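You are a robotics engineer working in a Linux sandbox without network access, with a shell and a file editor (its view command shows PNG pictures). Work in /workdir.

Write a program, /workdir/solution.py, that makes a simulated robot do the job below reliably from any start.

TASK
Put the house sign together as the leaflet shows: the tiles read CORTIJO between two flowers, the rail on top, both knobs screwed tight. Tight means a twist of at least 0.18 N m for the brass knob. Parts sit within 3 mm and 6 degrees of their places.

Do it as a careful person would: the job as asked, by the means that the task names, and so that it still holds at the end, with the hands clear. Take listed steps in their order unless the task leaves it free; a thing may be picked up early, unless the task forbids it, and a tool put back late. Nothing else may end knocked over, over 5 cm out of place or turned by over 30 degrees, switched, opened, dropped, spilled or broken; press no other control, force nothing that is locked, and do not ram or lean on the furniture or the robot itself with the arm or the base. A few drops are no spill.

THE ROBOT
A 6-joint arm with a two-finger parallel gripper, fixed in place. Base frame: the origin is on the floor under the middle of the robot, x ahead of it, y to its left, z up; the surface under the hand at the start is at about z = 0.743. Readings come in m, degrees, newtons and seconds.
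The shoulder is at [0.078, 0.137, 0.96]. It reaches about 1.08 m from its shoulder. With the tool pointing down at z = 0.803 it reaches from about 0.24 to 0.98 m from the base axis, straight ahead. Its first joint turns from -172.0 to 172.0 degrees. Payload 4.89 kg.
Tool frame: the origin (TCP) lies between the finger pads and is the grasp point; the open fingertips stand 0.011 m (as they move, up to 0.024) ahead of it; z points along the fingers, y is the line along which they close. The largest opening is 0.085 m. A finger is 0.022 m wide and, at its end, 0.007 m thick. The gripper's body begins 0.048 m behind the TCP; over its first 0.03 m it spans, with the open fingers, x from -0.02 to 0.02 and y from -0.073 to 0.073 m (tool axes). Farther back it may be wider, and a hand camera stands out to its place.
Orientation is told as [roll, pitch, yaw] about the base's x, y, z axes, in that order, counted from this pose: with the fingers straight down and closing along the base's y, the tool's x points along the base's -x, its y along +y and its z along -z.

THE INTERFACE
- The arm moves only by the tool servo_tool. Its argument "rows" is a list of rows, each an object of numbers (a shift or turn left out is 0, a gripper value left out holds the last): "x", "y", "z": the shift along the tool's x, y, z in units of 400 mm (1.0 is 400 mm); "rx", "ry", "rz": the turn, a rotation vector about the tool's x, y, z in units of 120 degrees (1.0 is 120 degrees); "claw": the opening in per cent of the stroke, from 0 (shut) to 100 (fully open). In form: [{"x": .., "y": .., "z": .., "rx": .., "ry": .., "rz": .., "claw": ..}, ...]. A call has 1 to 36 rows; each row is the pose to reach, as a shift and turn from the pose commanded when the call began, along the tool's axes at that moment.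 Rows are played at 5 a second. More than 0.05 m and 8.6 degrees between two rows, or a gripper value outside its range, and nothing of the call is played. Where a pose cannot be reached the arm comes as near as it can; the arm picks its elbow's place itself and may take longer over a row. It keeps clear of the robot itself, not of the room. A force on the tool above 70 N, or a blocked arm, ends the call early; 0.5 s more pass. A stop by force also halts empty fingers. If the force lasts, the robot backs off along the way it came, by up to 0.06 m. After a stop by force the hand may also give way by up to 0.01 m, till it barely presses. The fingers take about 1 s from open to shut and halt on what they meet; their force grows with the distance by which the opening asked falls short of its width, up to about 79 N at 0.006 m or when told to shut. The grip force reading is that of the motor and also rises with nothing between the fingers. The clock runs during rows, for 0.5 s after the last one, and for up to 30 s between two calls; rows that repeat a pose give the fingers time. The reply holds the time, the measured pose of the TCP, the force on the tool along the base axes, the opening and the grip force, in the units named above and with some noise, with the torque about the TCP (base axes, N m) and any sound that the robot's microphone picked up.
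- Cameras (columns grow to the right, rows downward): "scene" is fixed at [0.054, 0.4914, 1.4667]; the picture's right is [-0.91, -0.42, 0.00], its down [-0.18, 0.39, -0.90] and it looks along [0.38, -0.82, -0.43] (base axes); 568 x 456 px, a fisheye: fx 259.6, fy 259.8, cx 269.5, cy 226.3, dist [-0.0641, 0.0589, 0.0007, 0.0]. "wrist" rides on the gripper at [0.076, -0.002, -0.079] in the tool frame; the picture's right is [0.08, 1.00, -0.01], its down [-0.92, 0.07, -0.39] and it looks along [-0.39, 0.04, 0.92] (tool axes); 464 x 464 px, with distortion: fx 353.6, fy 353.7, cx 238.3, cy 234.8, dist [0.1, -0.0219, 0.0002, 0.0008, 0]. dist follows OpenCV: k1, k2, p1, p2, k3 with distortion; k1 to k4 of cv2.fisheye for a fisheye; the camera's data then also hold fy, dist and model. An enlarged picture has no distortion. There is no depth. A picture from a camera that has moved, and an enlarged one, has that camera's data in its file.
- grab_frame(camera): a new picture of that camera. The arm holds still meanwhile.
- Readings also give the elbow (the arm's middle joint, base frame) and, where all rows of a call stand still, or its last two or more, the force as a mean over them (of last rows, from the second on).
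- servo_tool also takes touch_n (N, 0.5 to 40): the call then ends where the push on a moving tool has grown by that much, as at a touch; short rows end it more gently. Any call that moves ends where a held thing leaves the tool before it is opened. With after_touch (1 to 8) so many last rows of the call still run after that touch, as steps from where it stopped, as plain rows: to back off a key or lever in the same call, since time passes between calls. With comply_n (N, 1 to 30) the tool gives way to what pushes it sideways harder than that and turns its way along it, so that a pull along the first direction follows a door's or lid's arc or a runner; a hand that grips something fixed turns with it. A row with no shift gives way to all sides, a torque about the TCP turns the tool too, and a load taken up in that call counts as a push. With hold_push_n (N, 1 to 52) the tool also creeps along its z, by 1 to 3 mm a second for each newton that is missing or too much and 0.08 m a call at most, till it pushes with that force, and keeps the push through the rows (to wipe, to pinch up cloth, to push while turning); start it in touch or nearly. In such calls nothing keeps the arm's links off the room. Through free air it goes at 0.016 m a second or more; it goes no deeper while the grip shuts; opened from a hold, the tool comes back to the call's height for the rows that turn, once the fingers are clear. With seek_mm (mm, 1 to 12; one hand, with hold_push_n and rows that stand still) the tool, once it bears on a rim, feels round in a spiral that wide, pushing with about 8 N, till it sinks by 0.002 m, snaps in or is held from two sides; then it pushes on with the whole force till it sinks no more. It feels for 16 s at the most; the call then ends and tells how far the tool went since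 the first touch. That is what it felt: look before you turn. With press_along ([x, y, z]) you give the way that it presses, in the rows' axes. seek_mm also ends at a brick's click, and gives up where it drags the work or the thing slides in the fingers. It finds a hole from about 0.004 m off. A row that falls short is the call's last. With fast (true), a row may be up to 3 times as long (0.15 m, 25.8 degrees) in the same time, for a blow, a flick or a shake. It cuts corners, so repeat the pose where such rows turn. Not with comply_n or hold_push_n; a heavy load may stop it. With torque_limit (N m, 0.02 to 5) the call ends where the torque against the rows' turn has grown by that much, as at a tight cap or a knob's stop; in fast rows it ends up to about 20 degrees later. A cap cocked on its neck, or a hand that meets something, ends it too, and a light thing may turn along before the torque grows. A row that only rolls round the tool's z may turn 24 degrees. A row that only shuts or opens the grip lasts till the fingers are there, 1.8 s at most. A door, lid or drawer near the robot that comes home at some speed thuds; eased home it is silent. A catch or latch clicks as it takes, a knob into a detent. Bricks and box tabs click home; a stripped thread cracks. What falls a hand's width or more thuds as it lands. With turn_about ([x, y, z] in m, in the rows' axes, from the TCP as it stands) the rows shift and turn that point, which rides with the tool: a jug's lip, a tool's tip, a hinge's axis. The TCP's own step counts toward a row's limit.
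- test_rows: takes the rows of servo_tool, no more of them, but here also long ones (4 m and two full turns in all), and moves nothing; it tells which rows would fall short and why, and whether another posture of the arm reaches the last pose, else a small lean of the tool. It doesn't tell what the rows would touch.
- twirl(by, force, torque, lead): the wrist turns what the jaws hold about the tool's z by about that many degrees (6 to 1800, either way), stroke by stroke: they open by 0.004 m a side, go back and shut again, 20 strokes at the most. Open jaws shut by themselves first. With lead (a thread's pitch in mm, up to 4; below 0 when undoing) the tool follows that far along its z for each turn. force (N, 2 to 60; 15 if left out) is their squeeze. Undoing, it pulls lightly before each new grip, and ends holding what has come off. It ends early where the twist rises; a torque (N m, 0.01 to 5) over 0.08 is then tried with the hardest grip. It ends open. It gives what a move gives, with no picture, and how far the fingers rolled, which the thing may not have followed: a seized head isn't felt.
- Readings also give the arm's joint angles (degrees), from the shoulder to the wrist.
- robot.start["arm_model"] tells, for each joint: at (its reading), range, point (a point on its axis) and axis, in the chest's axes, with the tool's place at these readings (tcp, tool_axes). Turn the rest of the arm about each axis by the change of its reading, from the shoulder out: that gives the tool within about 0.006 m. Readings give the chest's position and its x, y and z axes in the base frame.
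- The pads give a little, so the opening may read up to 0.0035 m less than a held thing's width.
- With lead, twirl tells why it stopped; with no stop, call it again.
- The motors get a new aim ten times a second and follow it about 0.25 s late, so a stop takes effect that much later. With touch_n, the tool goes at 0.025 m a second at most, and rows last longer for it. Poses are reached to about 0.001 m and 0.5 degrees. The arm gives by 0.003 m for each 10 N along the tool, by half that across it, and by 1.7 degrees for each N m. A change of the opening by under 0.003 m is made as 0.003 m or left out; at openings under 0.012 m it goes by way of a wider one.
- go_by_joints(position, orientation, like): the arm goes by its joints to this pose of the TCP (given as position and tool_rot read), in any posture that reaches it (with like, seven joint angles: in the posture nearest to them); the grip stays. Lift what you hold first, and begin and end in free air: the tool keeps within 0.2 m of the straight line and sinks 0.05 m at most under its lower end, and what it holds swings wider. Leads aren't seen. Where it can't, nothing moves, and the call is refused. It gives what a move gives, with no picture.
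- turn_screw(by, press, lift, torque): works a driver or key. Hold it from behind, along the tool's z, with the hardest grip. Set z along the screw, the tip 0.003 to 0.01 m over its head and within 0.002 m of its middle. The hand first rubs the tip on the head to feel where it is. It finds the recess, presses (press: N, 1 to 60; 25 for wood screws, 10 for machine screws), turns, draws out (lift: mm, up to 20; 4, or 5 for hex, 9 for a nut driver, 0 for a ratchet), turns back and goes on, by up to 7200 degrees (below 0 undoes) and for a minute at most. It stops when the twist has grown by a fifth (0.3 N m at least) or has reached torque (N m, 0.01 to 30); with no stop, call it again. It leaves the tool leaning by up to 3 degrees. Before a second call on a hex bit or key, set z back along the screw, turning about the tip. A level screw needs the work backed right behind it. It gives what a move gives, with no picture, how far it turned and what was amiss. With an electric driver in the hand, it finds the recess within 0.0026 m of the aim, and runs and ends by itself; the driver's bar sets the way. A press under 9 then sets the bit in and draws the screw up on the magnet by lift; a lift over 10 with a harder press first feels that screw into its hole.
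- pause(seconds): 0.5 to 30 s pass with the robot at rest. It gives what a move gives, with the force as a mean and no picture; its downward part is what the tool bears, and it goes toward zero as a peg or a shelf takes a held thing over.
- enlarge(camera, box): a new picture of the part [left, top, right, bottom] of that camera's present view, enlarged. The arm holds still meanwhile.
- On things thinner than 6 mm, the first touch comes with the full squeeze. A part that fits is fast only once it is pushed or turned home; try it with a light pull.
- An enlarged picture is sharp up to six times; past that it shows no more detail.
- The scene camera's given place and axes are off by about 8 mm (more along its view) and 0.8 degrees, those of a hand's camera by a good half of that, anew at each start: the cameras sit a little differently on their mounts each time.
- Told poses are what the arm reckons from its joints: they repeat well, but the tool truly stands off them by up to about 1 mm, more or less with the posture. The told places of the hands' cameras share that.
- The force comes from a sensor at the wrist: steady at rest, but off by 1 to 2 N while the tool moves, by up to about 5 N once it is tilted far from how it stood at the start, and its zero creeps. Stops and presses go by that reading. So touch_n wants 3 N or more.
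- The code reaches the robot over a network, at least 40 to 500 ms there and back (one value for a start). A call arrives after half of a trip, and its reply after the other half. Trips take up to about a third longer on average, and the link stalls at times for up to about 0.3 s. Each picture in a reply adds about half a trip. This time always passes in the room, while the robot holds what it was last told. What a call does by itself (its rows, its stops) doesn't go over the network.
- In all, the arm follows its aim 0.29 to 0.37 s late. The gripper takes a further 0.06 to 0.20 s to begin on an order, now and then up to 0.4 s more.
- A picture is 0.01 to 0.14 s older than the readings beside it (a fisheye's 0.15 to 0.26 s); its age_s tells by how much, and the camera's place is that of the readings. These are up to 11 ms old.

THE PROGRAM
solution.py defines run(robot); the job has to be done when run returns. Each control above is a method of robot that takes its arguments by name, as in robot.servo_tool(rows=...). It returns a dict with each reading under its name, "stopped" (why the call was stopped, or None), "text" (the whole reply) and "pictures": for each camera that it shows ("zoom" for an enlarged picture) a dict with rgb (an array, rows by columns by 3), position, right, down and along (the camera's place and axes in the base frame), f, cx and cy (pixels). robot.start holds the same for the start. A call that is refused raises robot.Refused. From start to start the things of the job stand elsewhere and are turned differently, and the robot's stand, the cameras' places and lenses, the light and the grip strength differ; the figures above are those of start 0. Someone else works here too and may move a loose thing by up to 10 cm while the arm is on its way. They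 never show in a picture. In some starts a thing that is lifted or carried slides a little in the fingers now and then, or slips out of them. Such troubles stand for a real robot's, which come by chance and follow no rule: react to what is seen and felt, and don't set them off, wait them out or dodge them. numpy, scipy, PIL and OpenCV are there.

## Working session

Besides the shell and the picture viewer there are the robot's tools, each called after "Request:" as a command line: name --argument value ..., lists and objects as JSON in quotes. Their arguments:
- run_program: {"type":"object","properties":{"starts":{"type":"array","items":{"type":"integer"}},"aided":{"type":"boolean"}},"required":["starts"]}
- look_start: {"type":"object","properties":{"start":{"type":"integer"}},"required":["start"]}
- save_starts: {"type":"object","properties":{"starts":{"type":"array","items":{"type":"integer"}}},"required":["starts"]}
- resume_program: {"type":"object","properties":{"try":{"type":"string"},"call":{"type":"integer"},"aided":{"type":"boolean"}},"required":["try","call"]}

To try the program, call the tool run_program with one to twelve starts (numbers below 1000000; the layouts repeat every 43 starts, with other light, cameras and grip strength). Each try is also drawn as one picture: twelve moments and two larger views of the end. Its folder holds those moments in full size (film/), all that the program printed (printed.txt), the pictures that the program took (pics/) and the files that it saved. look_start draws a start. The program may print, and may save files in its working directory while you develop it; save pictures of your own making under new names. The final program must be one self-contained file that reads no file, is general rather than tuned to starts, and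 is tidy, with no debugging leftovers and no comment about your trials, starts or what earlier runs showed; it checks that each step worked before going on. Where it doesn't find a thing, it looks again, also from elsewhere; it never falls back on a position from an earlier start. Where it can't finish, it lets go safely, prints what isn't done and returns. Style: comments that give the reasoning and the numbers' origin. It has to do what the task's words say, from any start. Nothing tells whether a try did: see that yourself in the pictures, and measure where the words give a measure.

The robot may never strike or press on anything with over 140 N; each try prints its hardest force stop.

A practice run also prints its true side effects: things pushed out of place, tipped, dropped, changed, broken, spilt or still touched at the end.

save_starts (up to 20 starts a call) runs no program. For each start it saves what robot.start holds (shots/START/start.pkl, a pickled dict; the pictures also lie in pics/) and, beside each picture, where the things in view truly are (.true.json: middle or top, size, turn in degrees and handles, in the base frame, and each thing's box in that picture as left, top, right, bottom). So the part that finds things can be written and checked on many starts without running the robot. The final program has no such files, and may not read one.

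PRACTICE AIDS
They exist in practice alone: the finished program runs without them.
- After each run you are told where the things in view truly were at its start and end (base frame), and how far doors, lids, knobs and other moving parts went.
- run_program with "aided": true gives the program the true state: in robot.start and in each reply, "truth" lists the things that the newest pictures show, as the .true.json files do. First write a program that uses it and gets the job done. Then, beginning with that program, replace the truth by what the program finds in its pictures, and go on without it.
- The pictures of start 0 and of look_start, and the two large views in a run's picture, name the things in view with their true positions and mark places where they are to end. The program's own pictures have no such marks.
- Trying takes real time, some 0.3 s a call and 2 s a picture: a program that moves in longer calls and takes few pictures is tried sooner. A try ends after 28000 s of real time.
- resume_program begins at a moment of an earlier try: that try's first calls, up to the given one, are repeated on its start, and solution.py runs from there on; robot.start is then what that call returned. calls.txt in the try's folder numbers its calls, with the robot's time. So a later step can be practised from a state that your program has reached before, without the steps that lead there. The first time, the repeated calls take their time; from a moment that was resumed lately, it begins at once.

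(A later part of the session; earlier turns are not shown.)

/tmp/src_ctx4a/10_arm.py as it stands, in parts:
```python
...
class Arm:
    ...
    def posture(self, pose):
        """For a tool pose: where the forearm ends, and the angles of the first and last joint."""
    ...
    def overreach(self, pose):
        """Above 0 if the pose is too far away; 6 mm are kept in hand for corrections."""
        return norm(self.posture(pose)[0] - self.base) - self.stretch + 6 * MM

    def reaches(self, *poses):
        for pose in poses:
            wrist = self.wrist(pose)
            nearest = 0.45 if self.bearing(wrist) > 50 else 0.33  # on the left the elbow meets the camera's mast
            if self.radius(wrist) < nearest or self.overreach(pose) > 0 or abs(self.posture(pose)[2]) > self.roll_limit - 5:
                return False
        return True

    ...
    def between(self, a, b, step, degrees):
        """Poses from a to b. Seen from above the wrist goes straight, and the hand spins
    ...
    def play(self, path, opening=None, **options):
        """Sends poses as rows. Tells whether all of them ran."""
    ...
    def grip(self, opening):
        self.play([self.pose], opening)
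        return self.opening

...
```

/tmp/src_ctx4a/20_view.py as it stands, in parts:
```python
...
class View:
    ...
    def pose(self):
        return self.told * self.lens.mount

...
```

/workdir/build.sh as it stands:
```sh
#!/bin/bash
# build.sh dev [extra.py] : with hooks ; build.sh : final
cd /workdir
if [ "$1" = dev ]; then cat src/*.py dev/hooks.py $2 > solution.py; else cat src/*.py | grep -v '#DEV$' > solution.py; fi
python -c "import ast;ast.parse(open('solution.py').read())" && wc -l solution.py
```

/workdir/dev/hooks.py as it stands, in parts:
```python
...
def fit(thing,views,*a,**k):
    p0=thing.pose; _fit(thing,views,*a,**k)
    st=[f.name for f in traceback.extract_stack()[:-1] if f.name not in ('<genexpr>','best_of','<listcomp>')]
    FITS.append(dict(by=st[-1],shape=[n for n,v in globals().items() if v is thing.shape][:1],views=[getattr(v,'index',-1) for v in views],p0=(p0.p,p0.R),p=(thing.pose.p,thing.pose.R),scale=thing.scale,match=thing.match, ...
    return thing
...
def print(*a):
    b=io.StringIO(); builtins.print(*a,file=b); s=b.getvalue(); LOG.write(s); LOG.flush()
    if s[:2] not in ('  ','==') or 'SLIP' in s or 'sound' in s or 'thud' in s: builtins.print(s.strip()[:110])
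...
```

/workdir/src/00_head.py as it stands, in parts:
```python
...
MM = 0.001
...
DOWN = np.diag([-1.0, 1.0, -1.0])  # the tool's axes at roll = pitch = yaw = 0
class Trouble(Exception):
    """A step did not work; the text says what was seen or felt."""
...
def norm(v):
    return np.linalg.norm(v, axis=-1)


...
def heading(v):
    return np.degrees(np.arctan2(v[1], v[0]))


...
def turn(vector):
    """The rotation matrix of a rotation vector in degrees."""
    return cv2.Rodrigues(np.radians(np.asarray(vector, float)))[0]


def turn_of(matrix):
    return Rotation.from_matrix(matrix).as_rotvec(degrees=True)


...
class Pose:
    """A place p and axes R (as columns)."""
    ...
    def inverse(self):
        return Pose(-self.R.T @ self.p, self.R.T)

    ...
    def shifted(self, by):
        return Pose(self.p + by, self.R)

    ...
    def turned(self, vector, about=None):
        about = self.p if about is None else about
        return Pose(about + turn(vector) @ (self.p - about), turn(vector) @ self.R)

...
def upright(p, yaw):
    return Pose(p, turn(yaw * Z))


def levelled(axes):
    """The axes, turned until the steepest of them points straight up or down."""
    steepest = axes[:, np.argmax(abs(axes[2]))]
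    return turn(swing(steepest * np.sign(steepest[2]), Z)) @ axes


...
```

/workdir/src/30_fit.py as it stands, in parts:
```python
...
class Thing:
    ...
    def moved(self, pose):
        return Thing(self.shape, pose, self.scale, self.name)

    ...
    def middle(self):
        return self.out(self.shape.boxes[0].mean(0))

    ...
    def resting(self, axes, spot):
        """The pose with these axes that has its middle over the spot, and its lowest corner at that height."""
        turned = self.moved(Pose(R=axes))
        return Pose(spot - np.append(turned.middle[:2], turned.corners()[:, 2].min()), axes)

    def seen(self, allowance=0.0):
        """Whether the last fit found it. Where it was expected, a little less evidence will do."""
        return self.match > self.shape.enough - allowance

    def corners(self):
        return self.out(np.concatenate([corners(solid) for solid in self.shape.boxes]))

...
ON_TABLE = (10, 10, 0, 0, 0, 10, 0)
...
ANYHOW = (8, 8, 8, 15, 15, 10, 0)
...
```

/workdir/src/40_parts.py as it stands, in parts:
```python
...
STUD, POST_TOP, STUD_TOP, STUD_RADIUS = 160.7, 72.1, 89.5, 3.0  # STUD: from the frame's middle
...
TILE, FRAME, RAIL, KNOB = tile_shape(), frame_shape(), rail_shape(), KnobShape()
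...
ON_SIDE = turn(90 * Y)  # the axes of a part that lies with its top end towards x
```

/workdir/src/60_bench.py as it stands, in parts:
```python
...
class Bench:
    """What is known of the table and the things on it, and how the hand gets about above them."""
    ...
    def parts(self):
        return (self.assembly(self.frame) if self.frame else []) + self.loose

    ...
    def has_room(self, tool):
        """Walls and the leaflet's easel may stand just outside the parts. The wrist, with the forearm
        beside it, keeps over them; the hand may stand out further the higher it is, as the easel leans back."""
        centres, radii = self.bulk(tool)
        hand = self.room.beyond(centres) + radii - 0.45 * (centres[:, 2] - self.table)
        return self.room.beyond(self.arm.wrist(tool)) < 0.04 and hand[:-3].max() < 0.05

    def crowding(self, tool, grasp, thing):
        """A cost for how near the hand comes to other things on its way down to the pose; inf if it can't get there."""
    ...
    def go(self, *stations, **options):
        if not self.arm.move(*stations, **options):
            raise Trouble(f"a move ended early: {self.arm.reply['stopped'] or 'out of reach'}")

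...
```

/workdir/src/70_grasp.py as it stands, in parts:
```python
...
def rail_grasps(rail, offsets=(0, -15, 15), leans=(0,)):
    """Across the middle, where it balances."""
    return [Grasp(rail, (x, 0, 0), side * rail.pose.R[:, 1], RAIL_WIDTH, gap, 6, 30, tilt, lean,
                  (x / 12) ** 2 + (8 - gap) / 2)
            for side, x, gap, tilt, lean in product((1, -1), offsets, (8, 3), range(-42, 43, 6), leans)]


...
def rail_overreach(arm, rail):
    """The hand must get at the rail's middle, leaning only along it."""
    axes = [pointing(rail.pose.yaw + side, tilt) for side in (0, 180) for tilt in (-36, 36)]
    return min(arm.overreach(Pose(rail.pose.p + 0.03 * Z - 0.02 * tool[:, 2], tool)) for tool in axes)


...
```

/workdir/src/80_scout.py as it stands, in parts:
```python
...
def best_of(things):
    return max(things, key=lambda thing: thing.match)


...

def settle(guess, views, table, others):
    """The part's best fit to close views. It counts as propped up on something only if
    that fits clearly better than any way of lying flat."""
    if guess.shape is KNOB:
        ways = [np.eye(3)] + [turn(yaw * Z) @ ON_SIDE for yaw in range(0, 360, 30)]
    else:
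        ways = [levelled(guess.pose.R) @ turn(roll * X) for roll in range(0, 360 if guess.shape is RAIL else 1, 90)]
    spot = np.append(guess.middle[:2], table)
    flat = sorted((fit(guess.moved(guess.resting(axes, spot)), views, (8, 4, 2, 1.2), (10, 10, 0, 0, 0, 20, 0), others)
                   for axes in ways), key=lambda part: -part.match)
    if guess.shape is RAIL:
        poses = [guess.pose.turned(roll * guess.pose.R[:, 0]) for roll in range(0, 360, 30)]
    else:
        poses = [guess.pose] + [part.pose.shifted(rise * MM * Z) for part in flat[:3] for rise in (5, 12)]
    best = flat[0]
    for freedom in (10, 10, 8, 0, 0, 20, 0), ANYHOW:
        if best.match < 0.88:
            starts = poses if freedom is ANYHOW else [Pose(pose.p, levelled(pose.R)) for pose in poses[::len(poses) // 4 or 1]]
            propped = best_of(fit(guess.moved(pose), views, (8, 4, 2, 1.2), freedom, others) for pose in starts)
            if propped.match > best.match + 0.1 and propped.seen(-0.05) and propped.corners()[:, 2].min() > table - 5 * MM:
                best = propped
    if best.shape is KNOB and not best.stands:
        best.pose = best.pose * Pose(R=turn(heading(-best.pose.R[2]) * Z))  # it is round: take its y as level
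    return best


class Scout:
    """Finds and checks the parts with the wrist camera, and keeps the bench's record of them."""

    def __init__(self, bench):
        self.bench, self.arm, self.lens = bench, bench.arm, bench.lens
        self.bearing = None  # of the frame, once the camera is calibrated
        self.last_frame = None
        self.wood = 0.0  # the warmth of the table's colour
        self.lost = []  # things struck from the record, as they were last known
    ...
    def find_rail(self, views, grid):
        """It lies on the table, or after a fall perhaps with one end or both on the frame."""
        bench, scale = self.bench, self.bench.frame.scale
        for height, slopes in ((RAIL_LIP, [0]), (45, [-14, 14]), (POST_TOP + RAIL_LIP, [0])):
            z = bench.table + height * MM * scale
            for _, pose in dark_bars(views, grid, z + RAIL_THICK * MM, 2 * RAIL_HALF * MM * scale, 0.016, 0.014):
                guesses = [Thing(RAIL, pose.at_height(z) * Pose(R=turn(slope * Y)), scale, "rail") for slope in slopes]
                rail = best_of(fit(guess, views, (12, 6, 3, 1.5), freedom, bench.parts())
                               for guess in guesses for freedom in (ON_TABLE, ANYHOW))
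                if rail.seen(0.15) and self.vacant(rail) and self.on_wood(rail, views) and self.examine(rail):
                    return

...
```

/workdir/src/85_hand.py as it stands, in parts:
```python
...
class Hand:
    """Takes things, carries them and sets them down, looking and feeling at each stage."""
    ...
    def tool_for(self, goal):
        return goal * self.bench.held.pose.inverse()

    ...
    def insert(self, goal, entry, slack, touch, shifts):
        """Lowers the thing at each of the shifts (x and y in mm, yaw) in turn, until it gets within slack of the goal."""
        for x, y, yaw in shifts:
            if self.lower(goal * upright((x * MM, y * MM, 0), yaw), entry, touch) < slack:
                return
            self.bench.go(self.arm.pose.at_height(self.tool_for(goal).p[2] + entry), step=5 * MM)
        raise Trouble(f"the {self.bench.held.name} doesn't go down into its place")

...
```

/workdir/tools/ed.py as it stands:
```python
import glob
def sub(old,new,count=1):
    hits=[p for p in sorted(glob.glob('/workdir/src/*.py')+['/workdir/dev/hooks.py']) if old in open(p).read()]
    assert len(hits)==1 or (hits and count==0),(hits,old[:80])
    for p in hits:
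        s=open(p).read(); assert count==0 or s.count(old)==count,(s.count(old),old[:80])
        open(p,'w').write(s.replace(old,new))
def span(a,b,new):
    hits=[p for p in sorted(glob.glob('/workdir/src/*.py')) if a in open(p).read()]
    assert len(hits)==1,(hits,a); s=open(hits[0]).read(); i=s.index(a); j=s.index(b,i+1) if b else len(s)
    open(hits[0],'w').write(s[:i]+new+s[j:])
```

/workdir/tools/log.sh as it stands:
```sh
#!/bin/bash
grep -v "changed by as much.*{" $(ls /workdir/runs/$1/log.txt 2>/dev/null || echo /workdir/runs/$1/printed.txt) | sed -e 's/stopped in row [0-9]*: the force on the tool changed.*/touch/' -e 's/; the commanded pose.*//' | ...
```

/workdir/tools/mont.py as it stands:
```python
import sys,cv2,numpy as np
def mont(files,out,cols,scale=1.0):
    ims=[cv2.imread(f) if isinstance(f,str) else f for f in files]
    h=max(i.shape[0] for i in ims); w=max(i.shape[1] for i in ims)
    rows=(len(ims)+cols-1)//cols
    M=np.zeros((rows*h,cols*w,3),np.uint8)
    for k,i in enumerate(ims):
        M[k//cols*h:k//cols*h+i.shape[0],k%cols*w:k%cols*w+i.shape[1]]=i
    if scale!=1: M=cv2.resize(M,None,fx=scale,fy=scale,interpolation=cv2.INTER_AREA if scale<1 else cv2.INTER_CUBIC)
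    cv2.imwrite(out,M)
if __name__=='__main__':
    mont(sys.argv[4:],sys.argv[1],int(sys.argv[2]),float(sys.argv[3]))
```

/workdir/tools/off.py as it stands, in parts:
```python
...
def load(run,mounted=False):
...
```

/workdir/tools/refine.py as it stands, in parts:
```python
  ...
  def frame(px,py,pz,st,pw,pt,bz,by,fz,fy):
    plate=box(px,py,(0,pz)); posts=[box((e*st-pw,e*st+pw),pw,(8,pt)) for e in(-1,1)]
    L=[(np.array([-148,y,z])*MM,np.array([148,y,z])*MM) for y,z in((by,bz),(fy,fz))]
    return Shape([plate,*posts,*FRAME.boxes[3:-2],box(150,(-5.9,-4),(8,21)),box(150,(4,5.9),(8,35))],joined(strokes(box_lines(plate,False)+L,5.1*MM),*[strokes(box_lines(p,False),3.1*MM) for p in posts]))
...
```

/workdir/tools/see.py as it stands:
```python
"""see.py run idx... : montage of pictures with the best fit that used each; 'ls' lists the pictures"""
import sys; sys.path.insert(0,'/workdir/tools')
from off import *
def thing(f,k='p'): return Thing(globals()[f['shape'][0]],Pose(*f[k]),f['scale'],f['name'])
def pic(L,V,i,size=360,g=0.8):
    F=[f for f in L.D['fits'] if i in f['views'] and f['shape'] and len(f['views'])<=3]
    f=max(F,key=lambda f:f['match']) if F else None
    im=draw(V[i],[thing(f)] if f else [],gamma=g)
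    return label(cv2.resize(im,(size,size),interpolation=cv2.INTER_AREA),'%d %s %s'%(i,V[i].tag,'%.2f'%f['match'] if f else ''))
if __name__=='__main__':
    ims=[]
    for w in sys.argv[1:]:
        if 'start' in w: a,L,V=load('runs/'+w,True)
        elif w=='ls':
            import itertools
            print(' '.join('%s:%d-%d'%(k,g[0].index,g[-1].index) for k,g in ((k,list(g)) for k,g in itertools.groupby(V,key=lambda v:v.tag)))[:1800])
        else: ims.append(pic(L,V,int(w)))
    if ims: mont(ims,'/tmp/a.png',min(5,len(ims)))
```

Request:
run_program --starts '[21,31]' --aided true

```text
start 21: the program ran to its end; ended at 1094 s after 511 calls; force stops 0; side effects: none; picture: runs/021_start21/film.png
truly, at the start (base frame, m): iron sign frame middle [0.754, 0.191, 0.786], turned -174.0 degrees; flower tile middle [0.846, 0.435, 0.777], turned -53.0 degrees; letter c tile middle [0.65, -0.062, 0.777], turned 64.0 degrees; letter o tile middle [0.924, 0.329, 0.777], turned -53.0 degrees; letter r tile middle [0.898, 0.364, 0.777], turned -53.0 degrees; letter t tile middle [0.67, -0.022, 0.777], turned -112.0 degrees; letter i tile middle [0.708, 0.058, 0.777], turned -116.0 degrees; letter j tile middle [0.689, 0.018, 0.777], turned 64.0 degrees; letter o tile middle [0.851, 0.389, 0.777], turned 128.0 degrees; flower tile middle [0.82, 0.47, 0.777], turned 127.0 degrees; top rail middle [0.99, 0.352, 0.748], turned -91.0 degrees; brass knob middle [0.825, -0.085, 0.757], turned -64.0 degrees; brass knob middle [0.937, -0.14, 0.757], turned -76.0 degrees; short tile holder middle [0.679, -0.002, 0.749], turned -116.0 degrees
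truly, at the end (base frame, m): iron sign frame middle [0.754, 0.191, 0.786], turned -174.0 degrees; flower tile middle [0.886, 0.205, 0.783], turned -174.0 degrees; letter c tile middle [0.853, 0.201, 0.783], turned -174.0 degrees; letter o tile middle [0.82, 0.197, 0.783], turned -174.0 degrees; letter r tile middle [0.786, 0.194, 0.783], turned -174.0 degrees; letter t tile middle [0.753, 0.191, 0.783], turned -174.0 degrees; letter i tile middle [0.72, 0.187, 0.783], turned -174.0 degrees; letter j tile middle [0.687, 0.184, 0.783], turned -174.0 degrees; letter o tile middle [0.654, 0.18, 0.783], turned -174.0 degrees; flower tile middle [0.621, 0.177, 0.783], turned -174.0 degrees; top rail middle [0.755, 0.191, 0.812], turned 6.0 degrees; brass knob middle [0.913, 0.207, 0.834], turned -82.0 degrees; brass knob middle [0.595, 0.174, 0.834], turned -83.0 degrees; short tile holder middle [0.679, -0.001, 0.749], turned -116.0 degrees
Knob tightened to 0.30 N m.
Knob tightened to 0.30 N m.
The sign is put together.
real 878 pics 126 calls 385

start 31: the program ran to its end; ended at 805 s after 358 calls; force stops 0; side effects: none; picture: runs/021_start31/film.png
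truly, at the start (base frame, m): iron sign frame middle [0.741, 0.309, 0.789], turned 166.0 degrees; flower tile middle [0.734, 0.152, 0.78], turned 90.0 degrees; letter c tile middle [0.705, 0.537, 0.78], turned 67.0 degrees; letter o tile middle [0.688, 0.496, 0.78], turned -113.0 degrees; letter r tile middle [0.71, 0.201, 0.78], turned -91.0 degrees; letter t tile middle [0.734, 0.06, 0.78], turned -88.0 degrees; letter i tile middle [0.671, 0.456, 0.78], turned 65.0 degrees; letter j tile middle [0.74, 0.618, 0.78], turned 64.0 degrees; letter o tile middle [0.734, 0.106, 0.78], turned 92.0 degrees; flower tile middle [0.723, 0.577, 0.78], turned -113.0 degrees; top rail middle [0.851, 0.527, 0.75], turned -93.0 degrees; brass knob middle [0.828, 0.075, 0.756], turned -13.0 degrees; brass knob middle [0.936, -0.078, 0.756], turned 20.0 degrees; short tile holder middle [0.734, 0.129, 0.752], turned -90.0 degrees; pantry light switch middle [0.426, -0.257, 1.185], turned to 10.0 degrees (shut -10.0, open 10.0)
truly, at the end (base frame, m): iron sign frame middle [0.741, 0.309, 0.789], turned 166.0 degrees; letter o tile middle [0.643, 0.333, 0.786], turned 166.0 degrees; letter r tile middle [0.773, 0.301, 0.786], turned 166.0 degrees; letter t tile middle [0.741, 0.309, 0.786], turned 166.0 degrees; letter i tile middle [0.708, 0.317, 0.786], turned 166.0 degrees; letter j tile middle [0.675, 0.325, 0.786], turned 166.0 degrees; flower tile middle [0.611, 0.341, 0.786], turned 166.0 degrees; top rail middle [0.851, 0.527, 0.75], turned -93.0 degrees; long tile holder middle [0.705, 0.537, 0.752], turned -113.0 degrees
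truly, parts that move: pantry light switch turns from -10 (shut) to 10 (open) degrees: 10 at the start, 10 to 10 on the way, 10 at the end
Trouble with the rail: there is no way to take the rail to its place.
Trouble with the rail: there is no way to take the rail to its place.
Trouble with the rail: there is no way to take the rail to its place.
Trouble with the rail: there is no way to take the rail to its place.
Trouble with the rail: there is no way to take the rail to its place.
Not done: the rail, starting the left knob, tightening the left knob, starting the right knob, tightening the 
real 583 pics 125 calls 233
```

```bash
cd /workdir && tools/log.sh 021_start31 150 | (head -18; echo ...; tail -22); python tools/see.py 021_start31 ls
```

```text
== finding the parts call 1 pic 0 t 0.0 real 0
  bearing 23.8
  measure frame [0.2 0.4 0. ] [0.   0.   0.01] m 0.94
  frame ('frame [0.7411 0.3081 0.7439] yaw 166.3 up 1.00 m 0.94 | true iron sign frame [ 0.1 -0.9] yaw 166.0 tilt 0 z 0.744', 1.0055) table 0.7439
  enter 27 rail [0.8517 0.526  0.751 ] yaw 87.2 up 1.00 m 0.84 | true top rail [ 0.7 -0.9] yaw -93.0 tilt 0 z 0.744
  enter 29 knob [0.8448 0.0717 0.7575] yaw 169.9 up 0.00 m 0.88 | true brass knob [ 4.9 -1.2] yaw -13.0 tilt 90 z 0.744
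  enter 31 knob [ 0.9507 -0.0724  0.7563] yaw -160.4 up 0.00 m 0.89 | true brass knob [3.3 1.6] yaw 20.0 tilt 90 z 0.744
  enter 32 T [0.7343 0.0598 0.7497] yaw -88.4 up 1.00 m 0.89 | true letter t tile [ 0.3 -0.2] yaw -88.0 tilt 0 z 0.75
  enter 33 O [0.7344 0.1056 0.7501] yaw 91.5 up 1.00 m 0.92 | true letter o tile [ 0.4 -0.4] yaw 92.0 tilt 0 z 0.75
  enter 35 I [0.6709 0.4554 0.75  ] yaw 65.3 up 1.00 m 0.89 | true letter i tile [-0.1 -0.6] yaw 65.0 tilt 0 z 0.75
  enter 35 C [0.7054 0.5365 0.7499] yaw 66.6 up 1.00 m 0.90 | true letter c tile [ 0.4 -0.5] yaw 67.0 tilt 0 z 0.75
  enter 36 R [0.7103 0.201  0.7499] yaw -91.0 up 1.00 m 0.88 | true letter r tile [0.3 0. ] yaw -91.0 tilt 0 z 0.75
  enter 37 flower [0.7229 0.5772 0.7492] yaw -112.7 up 1.00 m 0.87 | true flower tile [-0.1  0.2] yaw -113.0 tilt 0 z 0.75
  enter 37 O [0.6881 0.4961 0.7498] yaw -113.2 up 1.00 m 0.86 | true letter o tile [0.1 0.1] yaw -113.0 tilt 0 z 0.75
  enter 37 flower [0.7346 0.1514 0.7502] yaw 89.6 up 1.00 m 0.89 | true flower tile [ 0.6 -0.6] yaw 90.0 tilt 0 z 0.75
  enter 38 J [0.7401 0.6179 0.7499] yaw 64.5 up 1.00 m 0.89 | true letter j tile [ 0.1 -0.1] yaw 64.0 tilt 0 z 0.75
== bringing the frame within reach call 80 pic 38 t 195.3 real 127
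== tile 1 (flower) call 80 pic 38 t 195.3 real 127
...
Trouble with the rail: there is no way to take the rail to its place.
  measure frame [-0.1 -0.   0. ] [0.   0.   0.04] m 0.93
  measure frame [-0.1 -0.1  0. ] [0.   0.   0.03] m 0.91
  measure rail [ 0.3 -0.2  0. ] [-0.   -0.    0.01] m 0.96
Trouble with the rail: there is no way to take the rail to its place.
  measure frame [-0.1  0.1  0. ] [ 0.  0. -0.] m 0.92
  measure frame [-0.  -0.2  0. ] [ 0.    0.   -0.05] m 0.94
  measure rail [-0.1  0.2 -0. ] [-0.   -0.    0.03] m 0.96
Trouble with the rail: there is no way to take the rail to its place.
  measure frame [0.1 0.3 0. ] [ 0.    0.   -0.02] m 0.89
  enter 110 rail [0.8516 0.5262 0.7514] yaw 87.3 up 1.00 m 0.90 | true top rail [ 0.6 -0.7] yaw -93.0 tilt 0 z 0.744
  enter 112 knob [0.8449 0.0719 0.7563] yaw 169.3 up 0.00 m 0.73 | true brass knob [ 5.  -0.9] yaw -13.0 tilt 90 z 0.744
  enter 114 knob [ 0.9516 -0.0716  0.7563] yaw -160.2 up 0.00 m 0.82 | true brass knob [4.2 2.3] yaw 20.0 tilt 90 z 0.744
  measure frame [ 0.7 -0.7  0. ] [0.   0.   0.09] m 0.93
  measure rail [0.  0.3 0. ] [-0.   -0.    0.01] m 0.82
Trouble with the rail: there is no way to take the rail to its place.
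  measure frame [-0.   0.5  0. ] [0.   0.   0.02] m 0.93
  measure frame [ 0.1 -0.   0. ] [ 0.    0.   -0.11] m 0.95
  measure rail [-0.2  0.2 -0. ] [-0.   -0.    0.01] m 0.94
Trouble with the rail: there is no way to take the rail to its place.
Not done: the rail, starting the left knob, tightening the left knob, starting the right knob, tightening the right knob, the last check of the tiles.
real 583 pics 125 calls 233
spot_frame:0-4 survey:5-18 measure:19-20 find_frame:21-22 examine:23-30 read:31-37 pick:38-38 carry:39-39 over:40-40 see_tile:41-41 pick:42-42 carry:43-43 over:44-44 see_tile:45-45 pick:46-46 carry:47-47 over:48-48 see_tile:49-49 pick:50-50 carry:51-51 over:52-52 see_tile:53-53 pick:54-54 carry:55-55 over:56-56 see_tile:57-57 pick:58-58 carry:59-59 over:60-60 see_tile:61-61 pick:62-62 carry:63-63 over:64-64 see_tile:65-65 pick:66-66 carry:67-67 over:68-68 see_tile:69-69 pick:70-70 carry:71-71 over:72-72 see_tile:73-73 measure:74-91 survey:92-105 examine:106-113 measure:114-123 run:124-124
```

```bash
cd /workdir && cat > tools/st.py <<'EOF'
import sys; sys.path.insert(0,'/workdir/tools')
from plantest import *
import off
def mk(d): return Thing(getattr(off,d['shape']),Pose(d['p'],turn(d['r'])),d['s'],d['name'])
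def bench(run,step=-1):
    a,L,V=load('runs/'+run,True); S=L.D['states']; st=S[step] if isinstance(step,int) else [s for s in S if step in s['step']][0]
    B=Bench(a,L); B.table=st['table']; B.frame=st['frame'] and mk(st['frame']); B.loose=[mk(d) for d in st['loose']]; B.clutter=[mk(d) for d in st['holders']]
    B.fitted={k:mk(d) for k,d in st['fitted'].items()}; B.top.outline=np.array(st['top']); B.room.outline=np.array(st['room'])
    return a,L,V,B
EOF
cat > /tmp/t2.py <<'EOF'
import sys; sys.path.insert(0,'/workdir/tools')
from st import *
a,L,V,B=bench('021_start31','rail')
t=[t for t in B.loose if t.shape is RAIL][0]
goals=[B.frame.pose*upright(POST_TOP*MM*t.scale*Z,y) for y in (0,180)]
print(rail_overreach(a,t), t.pose.R)
for g in rail_grasps(t,(0,))[::1]:
    if 'g8' not in g.d: continue
    tool=t.pose*g.tool
    if a.overreach(tool)<0: print(g.d,'%.3f'%a.overreach(tool.shifted(.03*Z)),'roll %.0f'%a.posture(tool)[2],B.has_room(tool),B.crowding(tool,g,t),[ (B.crowding(q*g.hold.inverse(),g,t),a.reaches(q*g.hold.inverse()),B.has_room(q*g.hold.inverse())) for q in goals])
EOF
python /tmp/t2.py | sed 's/np.float64//g;s/np.//g'
```

```text
-0.050355374029967155 [[ 0.05 -1.   -0.  ]
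 [ 1.    0.05  0.02]
 [-0.01 -0.01  1.  ]]
x0 g8 z-6 t12 l0 0.001 roll -64 True inf [((2.766843820717226), True, True_), ((2.7668666544200176), True, True_)]
x0 g8 z-6 t18 l0 -0.014 roll -65 True inf [((2.8706281141483627), True, True_), ((2.8706901622879113), True, True_)]
x0 g8 z-6 t24 l0 -0.028 roll -66 True inf [((3.003126942764574), True, True_), ((3.0032623336997024), True, True_)]
x0 g8 z-6 t30 l0 -0.040 roll -66 True inf [((3.4158121013272096), True, True_), ((3.4160755672381224), True, True_)]
x0 g8 z-6 t36 l0 -0.051 roll -67 True inf [((7.209833391156099), True, True_), ((7.210319089124083), True, True_)]
x0 g8 z-6 t42 l0 -0.060 roll -66 True inf [(inf, False, True_), (inf, True, True_)]
x0 g8 z-6 t-42 l0 -0.060 roll 114 True inf [(inf, False, True_), ((2.808505620118361), True, True_)]
x0 g8 z-6 t-36 l0 -0.051 roll 113 True inf [((2.821220810998427), True, True_), ((2.821453105225646), True, True_)]
x0 g8 z-6 t-30 l0 -0.040 roll 114 True inf [((2.8443913309654745), True, True_), ((2.8445336985756717), True, True_)]
x0 g8 z-6 t-24 l0 -0.028 roll 114 True inf [((2.8542872788315714), True, True_), ((2.8543707927989344), True, True_)]
x0 g8 z-6 t-18 l0 -0.014 roll 115 True inf [((2.809372188345412), True, True_), ((2.8094163339514577), True, True_)]
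x0 g8 z-6 t-12 l0 0.001 roll 116 True inf [((2.74430896757474), True, True_), ((2.7443297657650096), True, True_)]
```

```bash
cd /workdir && cat > /tmp/t3.py <<'EOF'
import sys; sys.path.insert(0,'/workdir/tools')
from st import *
a,L,V,B=bench('021_start31','rail')
for vs in ([23,24,25,26],[106,107,108,109]):
  for f in L.D['fits']:
    if f['views']==vs and f['match']>0.6: print(f['by'],(f['p0'][0]*1000).round(1),turn_of(turn(-87.2*Z)@f['p0'][1]).round(1),'->',(f['p'][0]*1000).round(1),turn_of(turn(-87.2*Z)@f['p'][1]).round(1),'%.2f'%f['match'])
for f in L.D['fits']:
    if f['by']=='find_rail': print(f['by'],(f['p0'][0]*1000).round(1),'->',(f['p'][0]*1000).round(1),turn_of(turn(-87.2*Z)@f['p'][1]).round(1),'%.2f'%f['match'])
EOF
python /tmp/t3.py; python tools/see.py 021_start31 23 24 25 26
```

```text
settle [851.5 526.2 751.4] [-0.   0.   0.2] -> [851.9 525.8 751.4] [-0.   0.   0.3] 0.67
settle [851.6 526.2 751.3] [-0.   0.   0.2] -> [852.6 525.9 749.2] [-0.   0.   0.4] 0.75
settle [851.6 526.2 751.3] [-1.8  0.1  0.2] -> [851.7 526.  751.3] [-1.6  0.8  0.1] 0.83
settle [851.6 526.2 751.3] [28.2  0.1  0.2] -> [851.7 526.  751. ] [-0.3  0.8  0.1] 0.84
settle [851.6 526.2 751.3] [-31.8   0.    0.2] -> [851.9 526.  750.7] [-4.9  0.7  0. ] 0.80
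settle [851.7 526.  751.4] [-0.   0.   0.2] -> [851.9 526.1 751.4] [-0.   0.   0.4] 0.76
settle [851.8 526.  751.2] [-0.   0.   0.2] -> [852.5 526.2 749.7] [-0.   0.   0.5] 0.81
settle [851.8 526.  751.2] [-2.   0.2  0.2] -> [851.6 526.2 751.5] [-1.   0.6  0.2] 0.90
settle [851.8 526.  751.2] [28.   0.2  0.1] -> [851.6 526.2 751.4] [-0.2  0.7  0.1] 0.90
settle [851.8 526.  751.2] [178.    0.3  -0.3] -> [851.5 526.3 757. ] [179.2   0.3  -0.8] 0.62
settle [851.8 526.  751.2] [-32.    0.1   0.2] -> [852.  526.2 751.5] [-3.8  0.7  0.1] 0.89
find_rail [848.2 524.2 751.4] -> [851.5 526.2 751.4] [0.  0.  0.3] 0.86
find_rail [851.5 526.2 751.4] -> [851.6 526.2 751.3] [-1.8  0.1  0.2] 0.87
find_rail [847.7 524.  751.4] -> [851.6 526.  751.4] [0.  0.  0.2] 0.86
find_rail [851.6 526.  751.4] -> [851.8 526.  751.2] [-2.   0.2  0.2] 0.88
```

View /tmp/a.png

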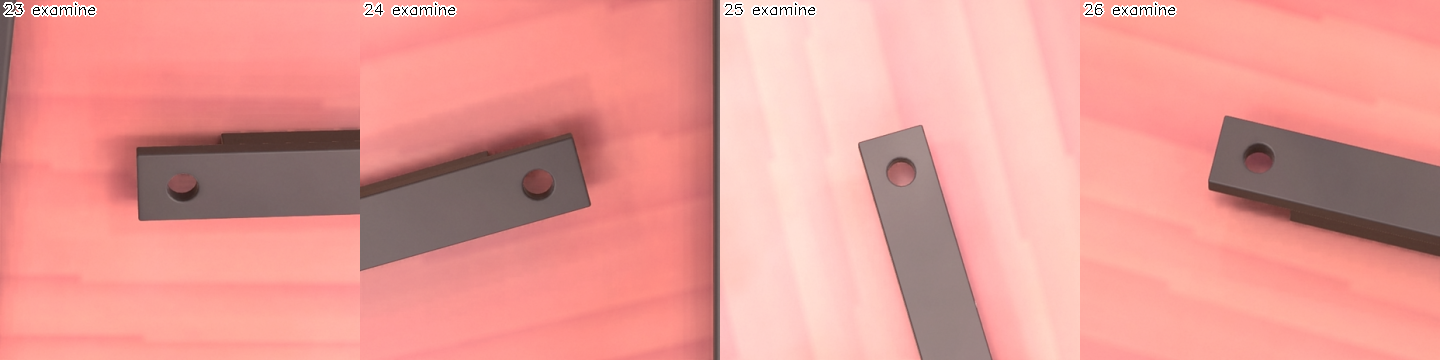

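```bash
cd /workdir && cat > /tmp/e3.py <<'EOF'
import sys; sys.path.insert(0,'/workdir/tools')
from ed import *
span('''def settle(guess''','''class Scout:''','''def settle(guess, views, table, others):
    """The part's best fit to close views. It counts as raised or tilted only if that
    fits clearly better than any way of lying flat on the table."""
    def fits(poses, freedom):
        return sorted((fit(guess.moved(pose), views, (8, 4, 2, 1.2), freedom, others) for pose in poses),
                      key=lambda part: -part.match)

    def on_table(part, axes):
        return part.resting(axes, np.append(part.middle[:2], table))

    if guess.shape is KNOB:
        ways = [np.eye(3)] + [turn(yaw * Z) @ ON_SIDE for yaw in range(0, 360, 30)]
    else:
        ways = [levelled(guess.pose.R) @ turn(roll * X) for roll in ((0, 90, 180, 270) if guess.shape is RAIL else [0])]
    flat = fits([on_table(guess, axes) for axes in ways], (10, 10, 0, 0, 0, 20, 0))
    best = flat[0]
    raised = [part.pose.shifted(rise * MM * Z) for part in flat[:3] for rise in (4, 12)]
    tilted = [guess.pose.turned(roll * guess.pose.R[:, 0]) for roll in range(0, 360, 30 if guess.shape is RAIL else 360)]
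    for poses, freedom in ((raised, (10, 10, 8, 0, 0, 20, 0)), (raised + tilted, ANYHOW)):
        part = fits(poses, freedom)[0]
        if part.match > best.match + 0.1 and part.seen(-0.05):
            best = part
    level = best.moved(on_table(best, levelled(best.pose.R)))
    if norm(level.corners() - best.corners()).max() < 4 * MM:  # heights far out are seen up to 3 mm wrong
        best.pose = level.pose
    best.pose = best.pose.shifted(max(0, table - best.corners()[:, 2].min()) * Z)
    if best.shape is KNOB and not best.stands:
        best.pose = best.pose * upright((0, 0, 0), heading(-best.pose.R[2]))  # it is round, so its y can be level
    return best


''')
sub('''                rail = best_of(fit(guess, views, (12, 6, 3, 1.5), freedom, bench.parts())
                               for guess in guesses for freedom in (ON_TABLE, ANYHOW))
''','''                rail = best_of(fit(guess, views, (12, 6, 3), others=bench.parts()) for guess in guesses)
                fit(rail, views, (12, 6, 3, 1.5), ANYHOW, bench.parts())
''')
EOF
python /tmp/e3.py && ./build.sh dev && cat > dev/drop.py <<'EOF'

# ---- dev: forced drops. DROPS[start-key] = list of (name, nth carry of that name, share of the way)
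_carry=Hand.carry
SEEN=Counter()
def carry(self,goal):
    name=self.bench.held.name; SEEN[name]+=1
    key=int(abs(self.arm.robot.start['position'][0]*1e4+self.arm.robot.start['position'][1]*1e4))
    rng=np.random.default_rng(key+SEEN.total()+SEED)
    if (name,SEEN[name]) in DROPS:
        a=self.bench.raised(self.arm.pose); self.bench.go(a)
        path=self.arm.between(a,self.bench.raised(self.tool_for(goal)),0.03,7)
        self.arm.play(path[:1+int(rng.uniform(0.1,0.9)*len(path))])
        self.arm.grip(self.arm.opening+0.012); self.arm.grip(0)
        print('FORCED DROP',name,self.arm.pose.p)
        raise Trouble('forced')
    return _carry(self,goal)
Hand.carry=carry
EOF
(cat dev/drop.py; echo "SEED=0; DROPS={('C',1),('rail',1),('knob',1)}") > /tmp/x.py; ./build.sh dev /tmp/x.py
```

```text
2140 solution.py
2158 solution.py
```

Request:
run_program --starts '[31,22,29]' --aided true

```text
start 31: the program ran to its end; ended at 3667 s after 1619 calls; force stops 0; side effects: sign knob0 on the floor; picture: runs/022_start31/film.png
truly, at the start (base frame, m): iron sign frame middle [0.741, 0.309, 0.789], turned 166.0 degrees; flower tile middle [0.734, 0.152, 0.78], turned 90.0 degrees; letter c tile middle [0.705, 0.537, 0.78], turned 67.0 degrees; letter o tile middle [0.688, 0.496, 0.78], turned -113.0 degrees; letter r tile middle [0.71, 0.201, 0.78], turned -91.0 degrees; letter t tile middle [0.734, 0.06, 0.78], turned -88.0 degrees; letter i tile middle [0.671, 0.456, 0.78], turned 65.0 degrees; letter j tile middle [0.74, 0.618, 0.78], turned 64.0 degrees; letter o tile middle [0.734, 0.106, 0.78], turned 92.0 degrees; flower tile middle [0.723, 0.577, 0.78], turned -113.0 degrees; top rail middle [0.851, 0.527, 0.75], turned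 -93.0 degrees; brass knob middle [0.828, 0.075, 0.756], turned -13.0 degrees; brass knob middle [0.936, -0.078, 0.756], turned 20.0 degrees; short tile holder middle [0.734, 0.129, 0.752], turned -90.0 degrees; pantry light switch middle [0.426, -0.257, 1.185], turned to 10.0 degrees (shut -10.0, open 10.0)
truly, at the end (base frame, m): iron sign frame middle [0.741, 0.309, 0.789], turned 166.0 degrees; flower tile middle [0.872, 0.276, 0.786], turned 166.0 degrees; letter c tile middle [0.839, 0.285, 0.786], turned 166.0 degrees; letter o tile middle [0.643, 0.333, 0.786], turned 166.0 degrees; letter r tile middle [0.773, 0.301, 0.786], turned 166.0 degrees; letter t tile middle [0.741, 0.309, 0.786], turned 166.0 degrees; letter i tile middle [0.708, 0.317, 0.786], turned 166.0 degrees; letter j tile middle [0.675, 0.325, 0.786], turned 166.0 degrees; letter o tile middle [0.806, 0.293, 0.786], turned 166.0 degrees; flower tile middle [0.611, 0.341, 0.786], turned 166.0 degrees; top rail middle [0.742, 0.309, 0.823], turned -14.0 degrees; short tile holder middle [0.734, 0.129, 0.752], turned -90.0 degrees; long tile holder middle [0.705, 0.537, 0.752], turned -113.0 degrees
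truly, parts that move: pantry light switch turns from -10 (shut) to 10 (open) degrees: 10 at the start, 10 to 10 on the way, 10 at the end
! 109 262.6 [0.8043, 0.3514, 0.9298] 0.0192 {'heard': 'thud'}
FORCED DROP C [0.8043 0.3514 0.9298]
Trouble with tile 2 (C): forced.
FORCED DROP rail [0.771  0.3893 0.8977]
Trouble with the rail: forced.
Trouble with the rail: the rail doesn't go down into its place.
Trouble with the rail: the rail doesn't go down into its place.
hold [-0.   0.   1.2] [-0. -0. -0.] 0.90 0.96 TRUE [-0.8  0.1  6.4] tilt 175 SLIP
! 718 1452.8 [0.7476, 0.0387, 0.8946] 0.0367 {'heard': 'thud'}
FORCED DROP knob [0.7476 0.0387 0.8946]
Trouble with starting the left knob: forced.
! 720 1455.4 [0.7476, 0.0387, 0.8946] 0.0 {'heard': 'thud, thud'}
Trouble with starting the left knob: not found: knob.
Trouble with starting the left knob: not found: knob.
Trouble with starting the left knob: not found: knob.
Trouble with starting the left knob: not found: knob.
Not done: starting the left knob, tightening the left knob, starting the right knob, tightening the right knob
real 2198 pics 634 calls 985

start 22: the program ran to its end; ended at 729 s after 294 calls; force stops 0; side effects: none; picture: runs/022_start22/film.png
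truly, at the start (base frame, m): iron sign frame middle [0.826, 0.346, 0.785], turned -81.0 degrees; flower tile middle [0.549, 0.549, 0.776], turned 71.0 degrees; letter c tile middle [0.58, 0.093, 0.775], turned -70.0 degrees; letter o tile middle [0.545, 0.131, 0.775], turned 107.0 degrees; letter r tile middle [0.516, 0.461, 0.776], turned 69.0 degrees; letter t tile middle [0.581, 0.638, 0.776], turned 70.0 degrees; letter i tile middle [0.532, 0.505, 0.776], turned -111.0 degrees; letter j tile middle [0.551, 0.174, 0.775], turned 110.0 degrees; letter o tile middle [0.539, 0.588, 0.776], turned -106.0 degrees; flower tile middle [0.595, 0.053, 0.775], turned 110.0 degrees; top rail middle [0.706, 0.578, 0.744], turned -83.0 degrees; brass knob middle [0.8, 0.086, 0.755], turned -41.0 degrees; kitchen light switch middle [0.547, -0.285, 1.178], turned to 10.0 degrees (shut -10.0, open 10.0); pantry light switch middle [0.418, -0.298, 1.178], turned to 10.0 degrees (shut -10.0, open 10.0); short tile holder middle [0.573, 0.113, 0.745], turned -70.0 degrees
truly, at the end (base frame, m): iron sign frame middle [0.826, 0.346, 0.785], turned -81.0 degrees; flower tile middle [0.553, 0.561, 0.776], turned 71.0 degrees; letter c tile middle [0.58, 0.093, 0.775], turned -70.0 degrees; letter o tile middle [0.545, 0.131, 0.775], turned 107.0 degrees; letter r tile middle [0.516, 0.461, 0.776], turned 69.0 degrees; letter t tile middle [0.581, 0.638, 0.776], turned 70.0 degrees; letter i tile middle [0.532, 0.505, 0.776], turned -111.0 degrees; letter j tile middle [0.551, 0.174, 0.775], turned 110.0 degrees; letter o tile middle [0.539, 0.589, 0.776], turned -106.0 degrees; flower tile middle [0.595, 0.053, 0.775], turned 110.0 degrees; top rail middle [0.706, 0.578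, 0.744], turned -83.0 degrees; long tile holder middle [0.548, 0.549, 0.746], turned -110.0 degrees; short tile holder middle [0.573, 0.113, 0.745], turned -70.0 degrees
truly, parts that move: kitchen light switch turns from -10 (shut) to 10 (open) degrees: 10 at the start, 10 to 10 on the way, 10 at the end; pantry light switch turns from -10 (shut) to 10 (open) degrees: 10 at the start, 10 to 10 on the way, 10 at the end
Trouble with tile 1 (flower): a move ended early: stopped in row 4: the held thing left the tool; the commande
Trouble with tile 1 (flower): the hand was stopped at the flower.
Trouble with tile 1 (flower): the hand was stopped at the flower.
Trouble with tile 1 (flower): the hand was stopped at the flower.
Trouble with tile 1 (flower): the hand was stopped at the flower.
Not done: tile 1 (flower), tile 2 (C), tile 3 (O), tile 4 (R), tile 5 (T), tile 6 (I), tile 7 (J), tile 8 (O),
real 393 pics 131 calls 163

start 29: the program ran to its end; ended at 1241 s after 504 calls; force stops 0; side effects: none; picture: runs/022_start29/film.png
truly, at the start (base frame, m): iron sign frame middle [0.909, 0.01, 0.772], turned -90.0 degrees; flower tile middle [0.715, 0.202, 0.764], turned -111.0 degrees; letter c tile middle [0.714, -0.249, 0.764], turned 69.0 degrees; letter o tile middle [0.699, -0.29, 0.764], turned 69.0 degrees; letter r tile middle [0.669, 0.089, 0.764], turned 69.0 degrees; letter t tile middle [0.729, -0.208, 0.764], turned 69.0 degrees; letter i tile middle [0.684, 0.127, 0.764], turned 69.0 degrees; letter j tile middle [0.744, -0.167, 0.764], turned 70.0 degrees; letter o tile middle [0.7, 0.165, 0.764], turned 68.0 degrees; flower tile middle [0.71, 0.245, 0.764], turned -109.0 degrees; top rail middle [0.802, 0.159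, 0.737], turned -100.0 degrees; brass knob middle [0.891, -0.275, 0.746], turned -40.0 degrees; short tile holder middle [0.722, -0.229, 0.738], turned -110.0 degrees
truly, at the end (base frame, m): iron sign frame middle [0.909, 0.01, 0.772], turned -90.0 degrees; flower tile middle [0.909, 0.135, 0.77], turned -90.0 degrees; letter c tile middle [0.909, 0.104, 0.77], turned -89.0 degrees; letter o tile middle [0.91, -0.082, 0.77], turned -90.0 degrees; letter r tile middle [0.91, 0.042, 0.77], turned -90.0 degrees; letter t tile middle [0.909, 0.01, 0.77], turned -90.0 degrees; letter i tile middle [0.91, -0.02, 0.77], turned -90.0 degrees; letter j tile middle [0.91, -0.051, 0.77], turned -90.0 degrees; letter o tile middle [0.909, 0.073, 0.77], turned -90.0 degrees; flower tile middle [0.91, -0.113, 0.77], turned -90.0 degrees; top rail middle [0.892, 0.039, 0.743], turned -89.0 degrees; brass knob middle [0.891, -0.275, 0.746], turned -40.0 degrees; long tile holder middle [0.7, 0.165, 0.738], turned -112.0 degrees
FORCED DROP C [ 0.8353 -0.0315  0.9125]
Trouble with tile 2 (C): forced.
FORCED DROP rail [0.8929 0.0301 0.8821]
Trouble with the rail: forced.
Trouble with the rail: there is no way to take the rail to its place.
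Trouble with the rail: there is no way to take the rail to its place.
Trouble with the rail: there is no way to take the rail to its place.
Trouble with the rail: there is no way to take the rail to its place.
Not done: the rail, starting the left knob, tightening the left knob, starting the right knob, tightening the 
real 724 pics 175 calls 329
```

```bash
cd /workdir && tools/log.sh 022_start22 190 | tail -n +5 | grep -v "^  enter.* [CORTIJ] " | head -40; python tools/see.py 022_start22 ls; sed -n '88,100p' runs/022_start22/calls.txt | cut -c1-200
```

```text
  enter 32 rail [0.706  0.5789 0.7456] yaw 97.2 up 1.00 m 0.83 | true top rail [0.  0.9] yaw -83.0 tilt 0 z 0.737
  enter 34 knob [0.8    0.0869 0.7375] yaw -0.0 up 1.00 m 0.89 | true brass knob [0.  0.9] yaw -41.0 tilt 0 z 0.737
  enter 36 knob [0.7237 0.1935 0.7375] yaw -0.0 up 1.00 m 0.90 | true brass knob [0.7 0.5] yaw -93.0 tilt 0 z 0.737
  enter 38 flower [0.5492 0.5495 0.7435] yaw 71.5 up 1.00 m 0.90 | true flower tile [0.2 0.5] yaw 71.0 tilt 0 z 0.744
  enter 40 flower [0.5951 0.0535 0.7424] yaw 109.8 up 1.00 m 0.88 | true flower tile [0.1 0.5] yaw 110.0 tilt 0 z 0.743
== bringing the frame within reach call 86 pic 42 t 190.2 real 112
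== tile 1 (flower) call 86 pic 42 t 190.2 real 112
   ! 93 206.8 [0.5483, 0.5495, 0.8764] 0.0 {'stopped in row 4': 'the held thing left the tool
Trouble with tile 1 (flower): a move ended early: stopped in row 4: the held thing left the tool
  measure frame [-0.1  0.1  0. ] [0.   0.   0.01] m 0.89
  enter 49 flower [0.5531 0.5611 0.7435] yaw 71.4 up 1.00 m 0.91 | true flower tile [0.1 0.1] yaw 71.0 tilt 0 z 0.744
Trouble with tile 1 (flower): the hand was stopped at the flower.
  measure frame [-0.2 -0.1  0. ] [0.   0.   0.03] m 0.92
  enter 56 flower [0.553  0.5612 0.7434] yaw 71.5 up 1.00 m 0.90 | true flower tile [0.  0.2] yaw 71.0 tilt 0 z 0.744
Trouble with tile 1 (flower): the hand was stopped at the flower.
  measure frame [0.1 0.  0. ] [ 0.    0.   -0.04] m 0.90
  enter 63 flower [0.553  0.5613 0.7438] yaw 71.4 up 1.00 m 0.90 | true flower tile [0.  0.3] yaw 71.0 tilt 0 z 0.744
  enter 72 rail [0.7059 0.5787 0.7456] yaw 97.2 up 1.00 m 0.87 | true top rail [-0.1  0.7] yaw -83.0 tilt 0 z 0.737
  enter 113 rail [0.7059 0.5788 0.7456] yaw 97.2 up 1.00 m 0.86 | true top rail [-0.1  0.8] yaw -83.0 tilt 0 z 0.737
  enter 115 knob [0.7237 0.1936 0.7375] yaw -0.0 up 1.00 m 0.88 | true brass knob [0.7 0.6] yaw -93.0 tilt 0 z 0.737
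  enter 117 knob [0.7999 0.0869 0.7375] yaw 0.0 up 1.00 m 0.89 | true brass knob [-0.1  0.9] yaw -41.0 tilt 0 z 0.737
  enter 119 flower [0.5532 0.5614 0.7434] yaw 71.7 up 1.00 m 0.93 | true flower tile [0.2 0.4] yaw 71.0 tilt 0 z 0.744
  enter 122 flower [0.5951 0.0536 0.7426] yaw 110.0 up 1.00 m 0.88 | true flower tile [0.1 0.6] yaw 110.0 tilt 0 z 0.743
Trouble with tile 1 (flower): the hand was stopped at the flower.
  measure frame [0.1 0.1 0. ] [ 0.    0.   -0.02] m 0.91
  enter 129 flower [0.5532 0.5614 0.7433] yaw 71.7 up 1.00 m 0.91 | true flower tile [0.2 0.4] yaw 71.0 tilt 0 z 0.744
Trouble with tile 1 (flower): the hand was stopped at the flower.
Not done: tile 1 (flower), tile 2 (C), tile 3 (O), tile 4 (R), tile 5 (T), tile 6 (I), tile 7 (J), tile 8 (O), tile 9 (flower), the rail, starting the left knob, tightening the left knob, st
real 393 pics 131 calls 163
spot_frame:0-9 survey:10-23 measure:24-25 find_frame:26-27 examine:28-35 read:36-41 pick:42-42 measure:43-44 examine:45-48 pick:49-49 measure:50-51 examine:52-55 pick:56-56 measure:57-58 examine:59-62 look_round:63-67 examine:68-75 read:76-82 examine:83-94 survey:95-108 examine:109-116 read:117-121 pick:122-122 measure:123-124 examine:125-128 pick:129-129 run:130-130
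88 197.0 s enlarge
89 198.6 s servo_tool
90 202.6 s servo_tool
91 203.9 s servo_tool
92 205.4 s servo_tool
93 206.8 s servo_tool
94 207.9 s pause
95 212.9 s servo_tool
96 213.0 s enlarge
97 216.0 s servo_tool
98 216.1 s enlarge
99 223.6 s servo_tool
100 223.7 s enlarge
```

```bash
cd /workdir && python tools/see.py 022_start22 42 45 46 49 56; cat > /tmp/t4.py <<'EOF'
import sys; sys.path.insert(0,'/workdir/tools')
from st import *
a,L,V,B=bench('022_start22','tile 1')
for i in (42,49,56,122,129):
    v=V[i]; print(i,v.tool.p,turn_of(v.tool.R@DOWN),v.opening,[(t['name'][-8:],t['centre'],t['yaw'],t['tilt']) for t in v.truth if 'tile' in t['name'] and norm(np.array(t['centre'][:2])-[.55,.56])<.05])
EOF
python /tmp/t4.py
```

```text
42 [0.55 0.55 0.89] [ 0.26  0.19 71.5 ] 0.0416 [('wer tile', [0.549, 0.549, 0.776], 71.0, 0), ('r o tile', [0.539, 0.588, 0.776], -106.0, 0), ('e holder', [0.549, 0.549, 0.746], -110.0, 0)]
49 [0.55 0.56 0.89] [ 0.14  0.36 71.3 ] 0.0349 [('wer tile', [0.553, 0.561, 0.776], 71.0, 0), ('r o tile', [0.539, 0.588, 0.776], -105.0, 0), ('e holder', [0.548, 0.549, 0.746], -110.0, 0)]
56 [0.55 0.56 0.89] [ 0.15 -0.02 71.7 ] 0.0349 [('wer tile', [0.553, 0.561, 0.776], 71.0, 0), ('r o tile', [0.539, 0.588, 0.776], -105.0, 0), ('e holder', [0.548, 0.549, 0.746], -110.0, 0)]
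122 [0.55 0.56 0.89] [-0.2  -0.27 71.7 ] 0.0344 [('wer tile', [0.553, 0.561, 0.776], 71.0, 0), ('r o tile', [0.539, 0.588, 0.776], -105.0, 0), ('e holder', [0.548, 0.549, 0.746], -110.0, 0)]
129 [0.55 0.56 0.89] [-0.06  0.09 71.8 ] 0.0349 [('wer tile', [0.553, 0.561, 0.776], 71.0, 0), ('r o tile', [0.539, 0.588, 0.776], -106.0, 0), ('e holder', [0.548, 0.549, 0.746], -110.0, 0)]
```

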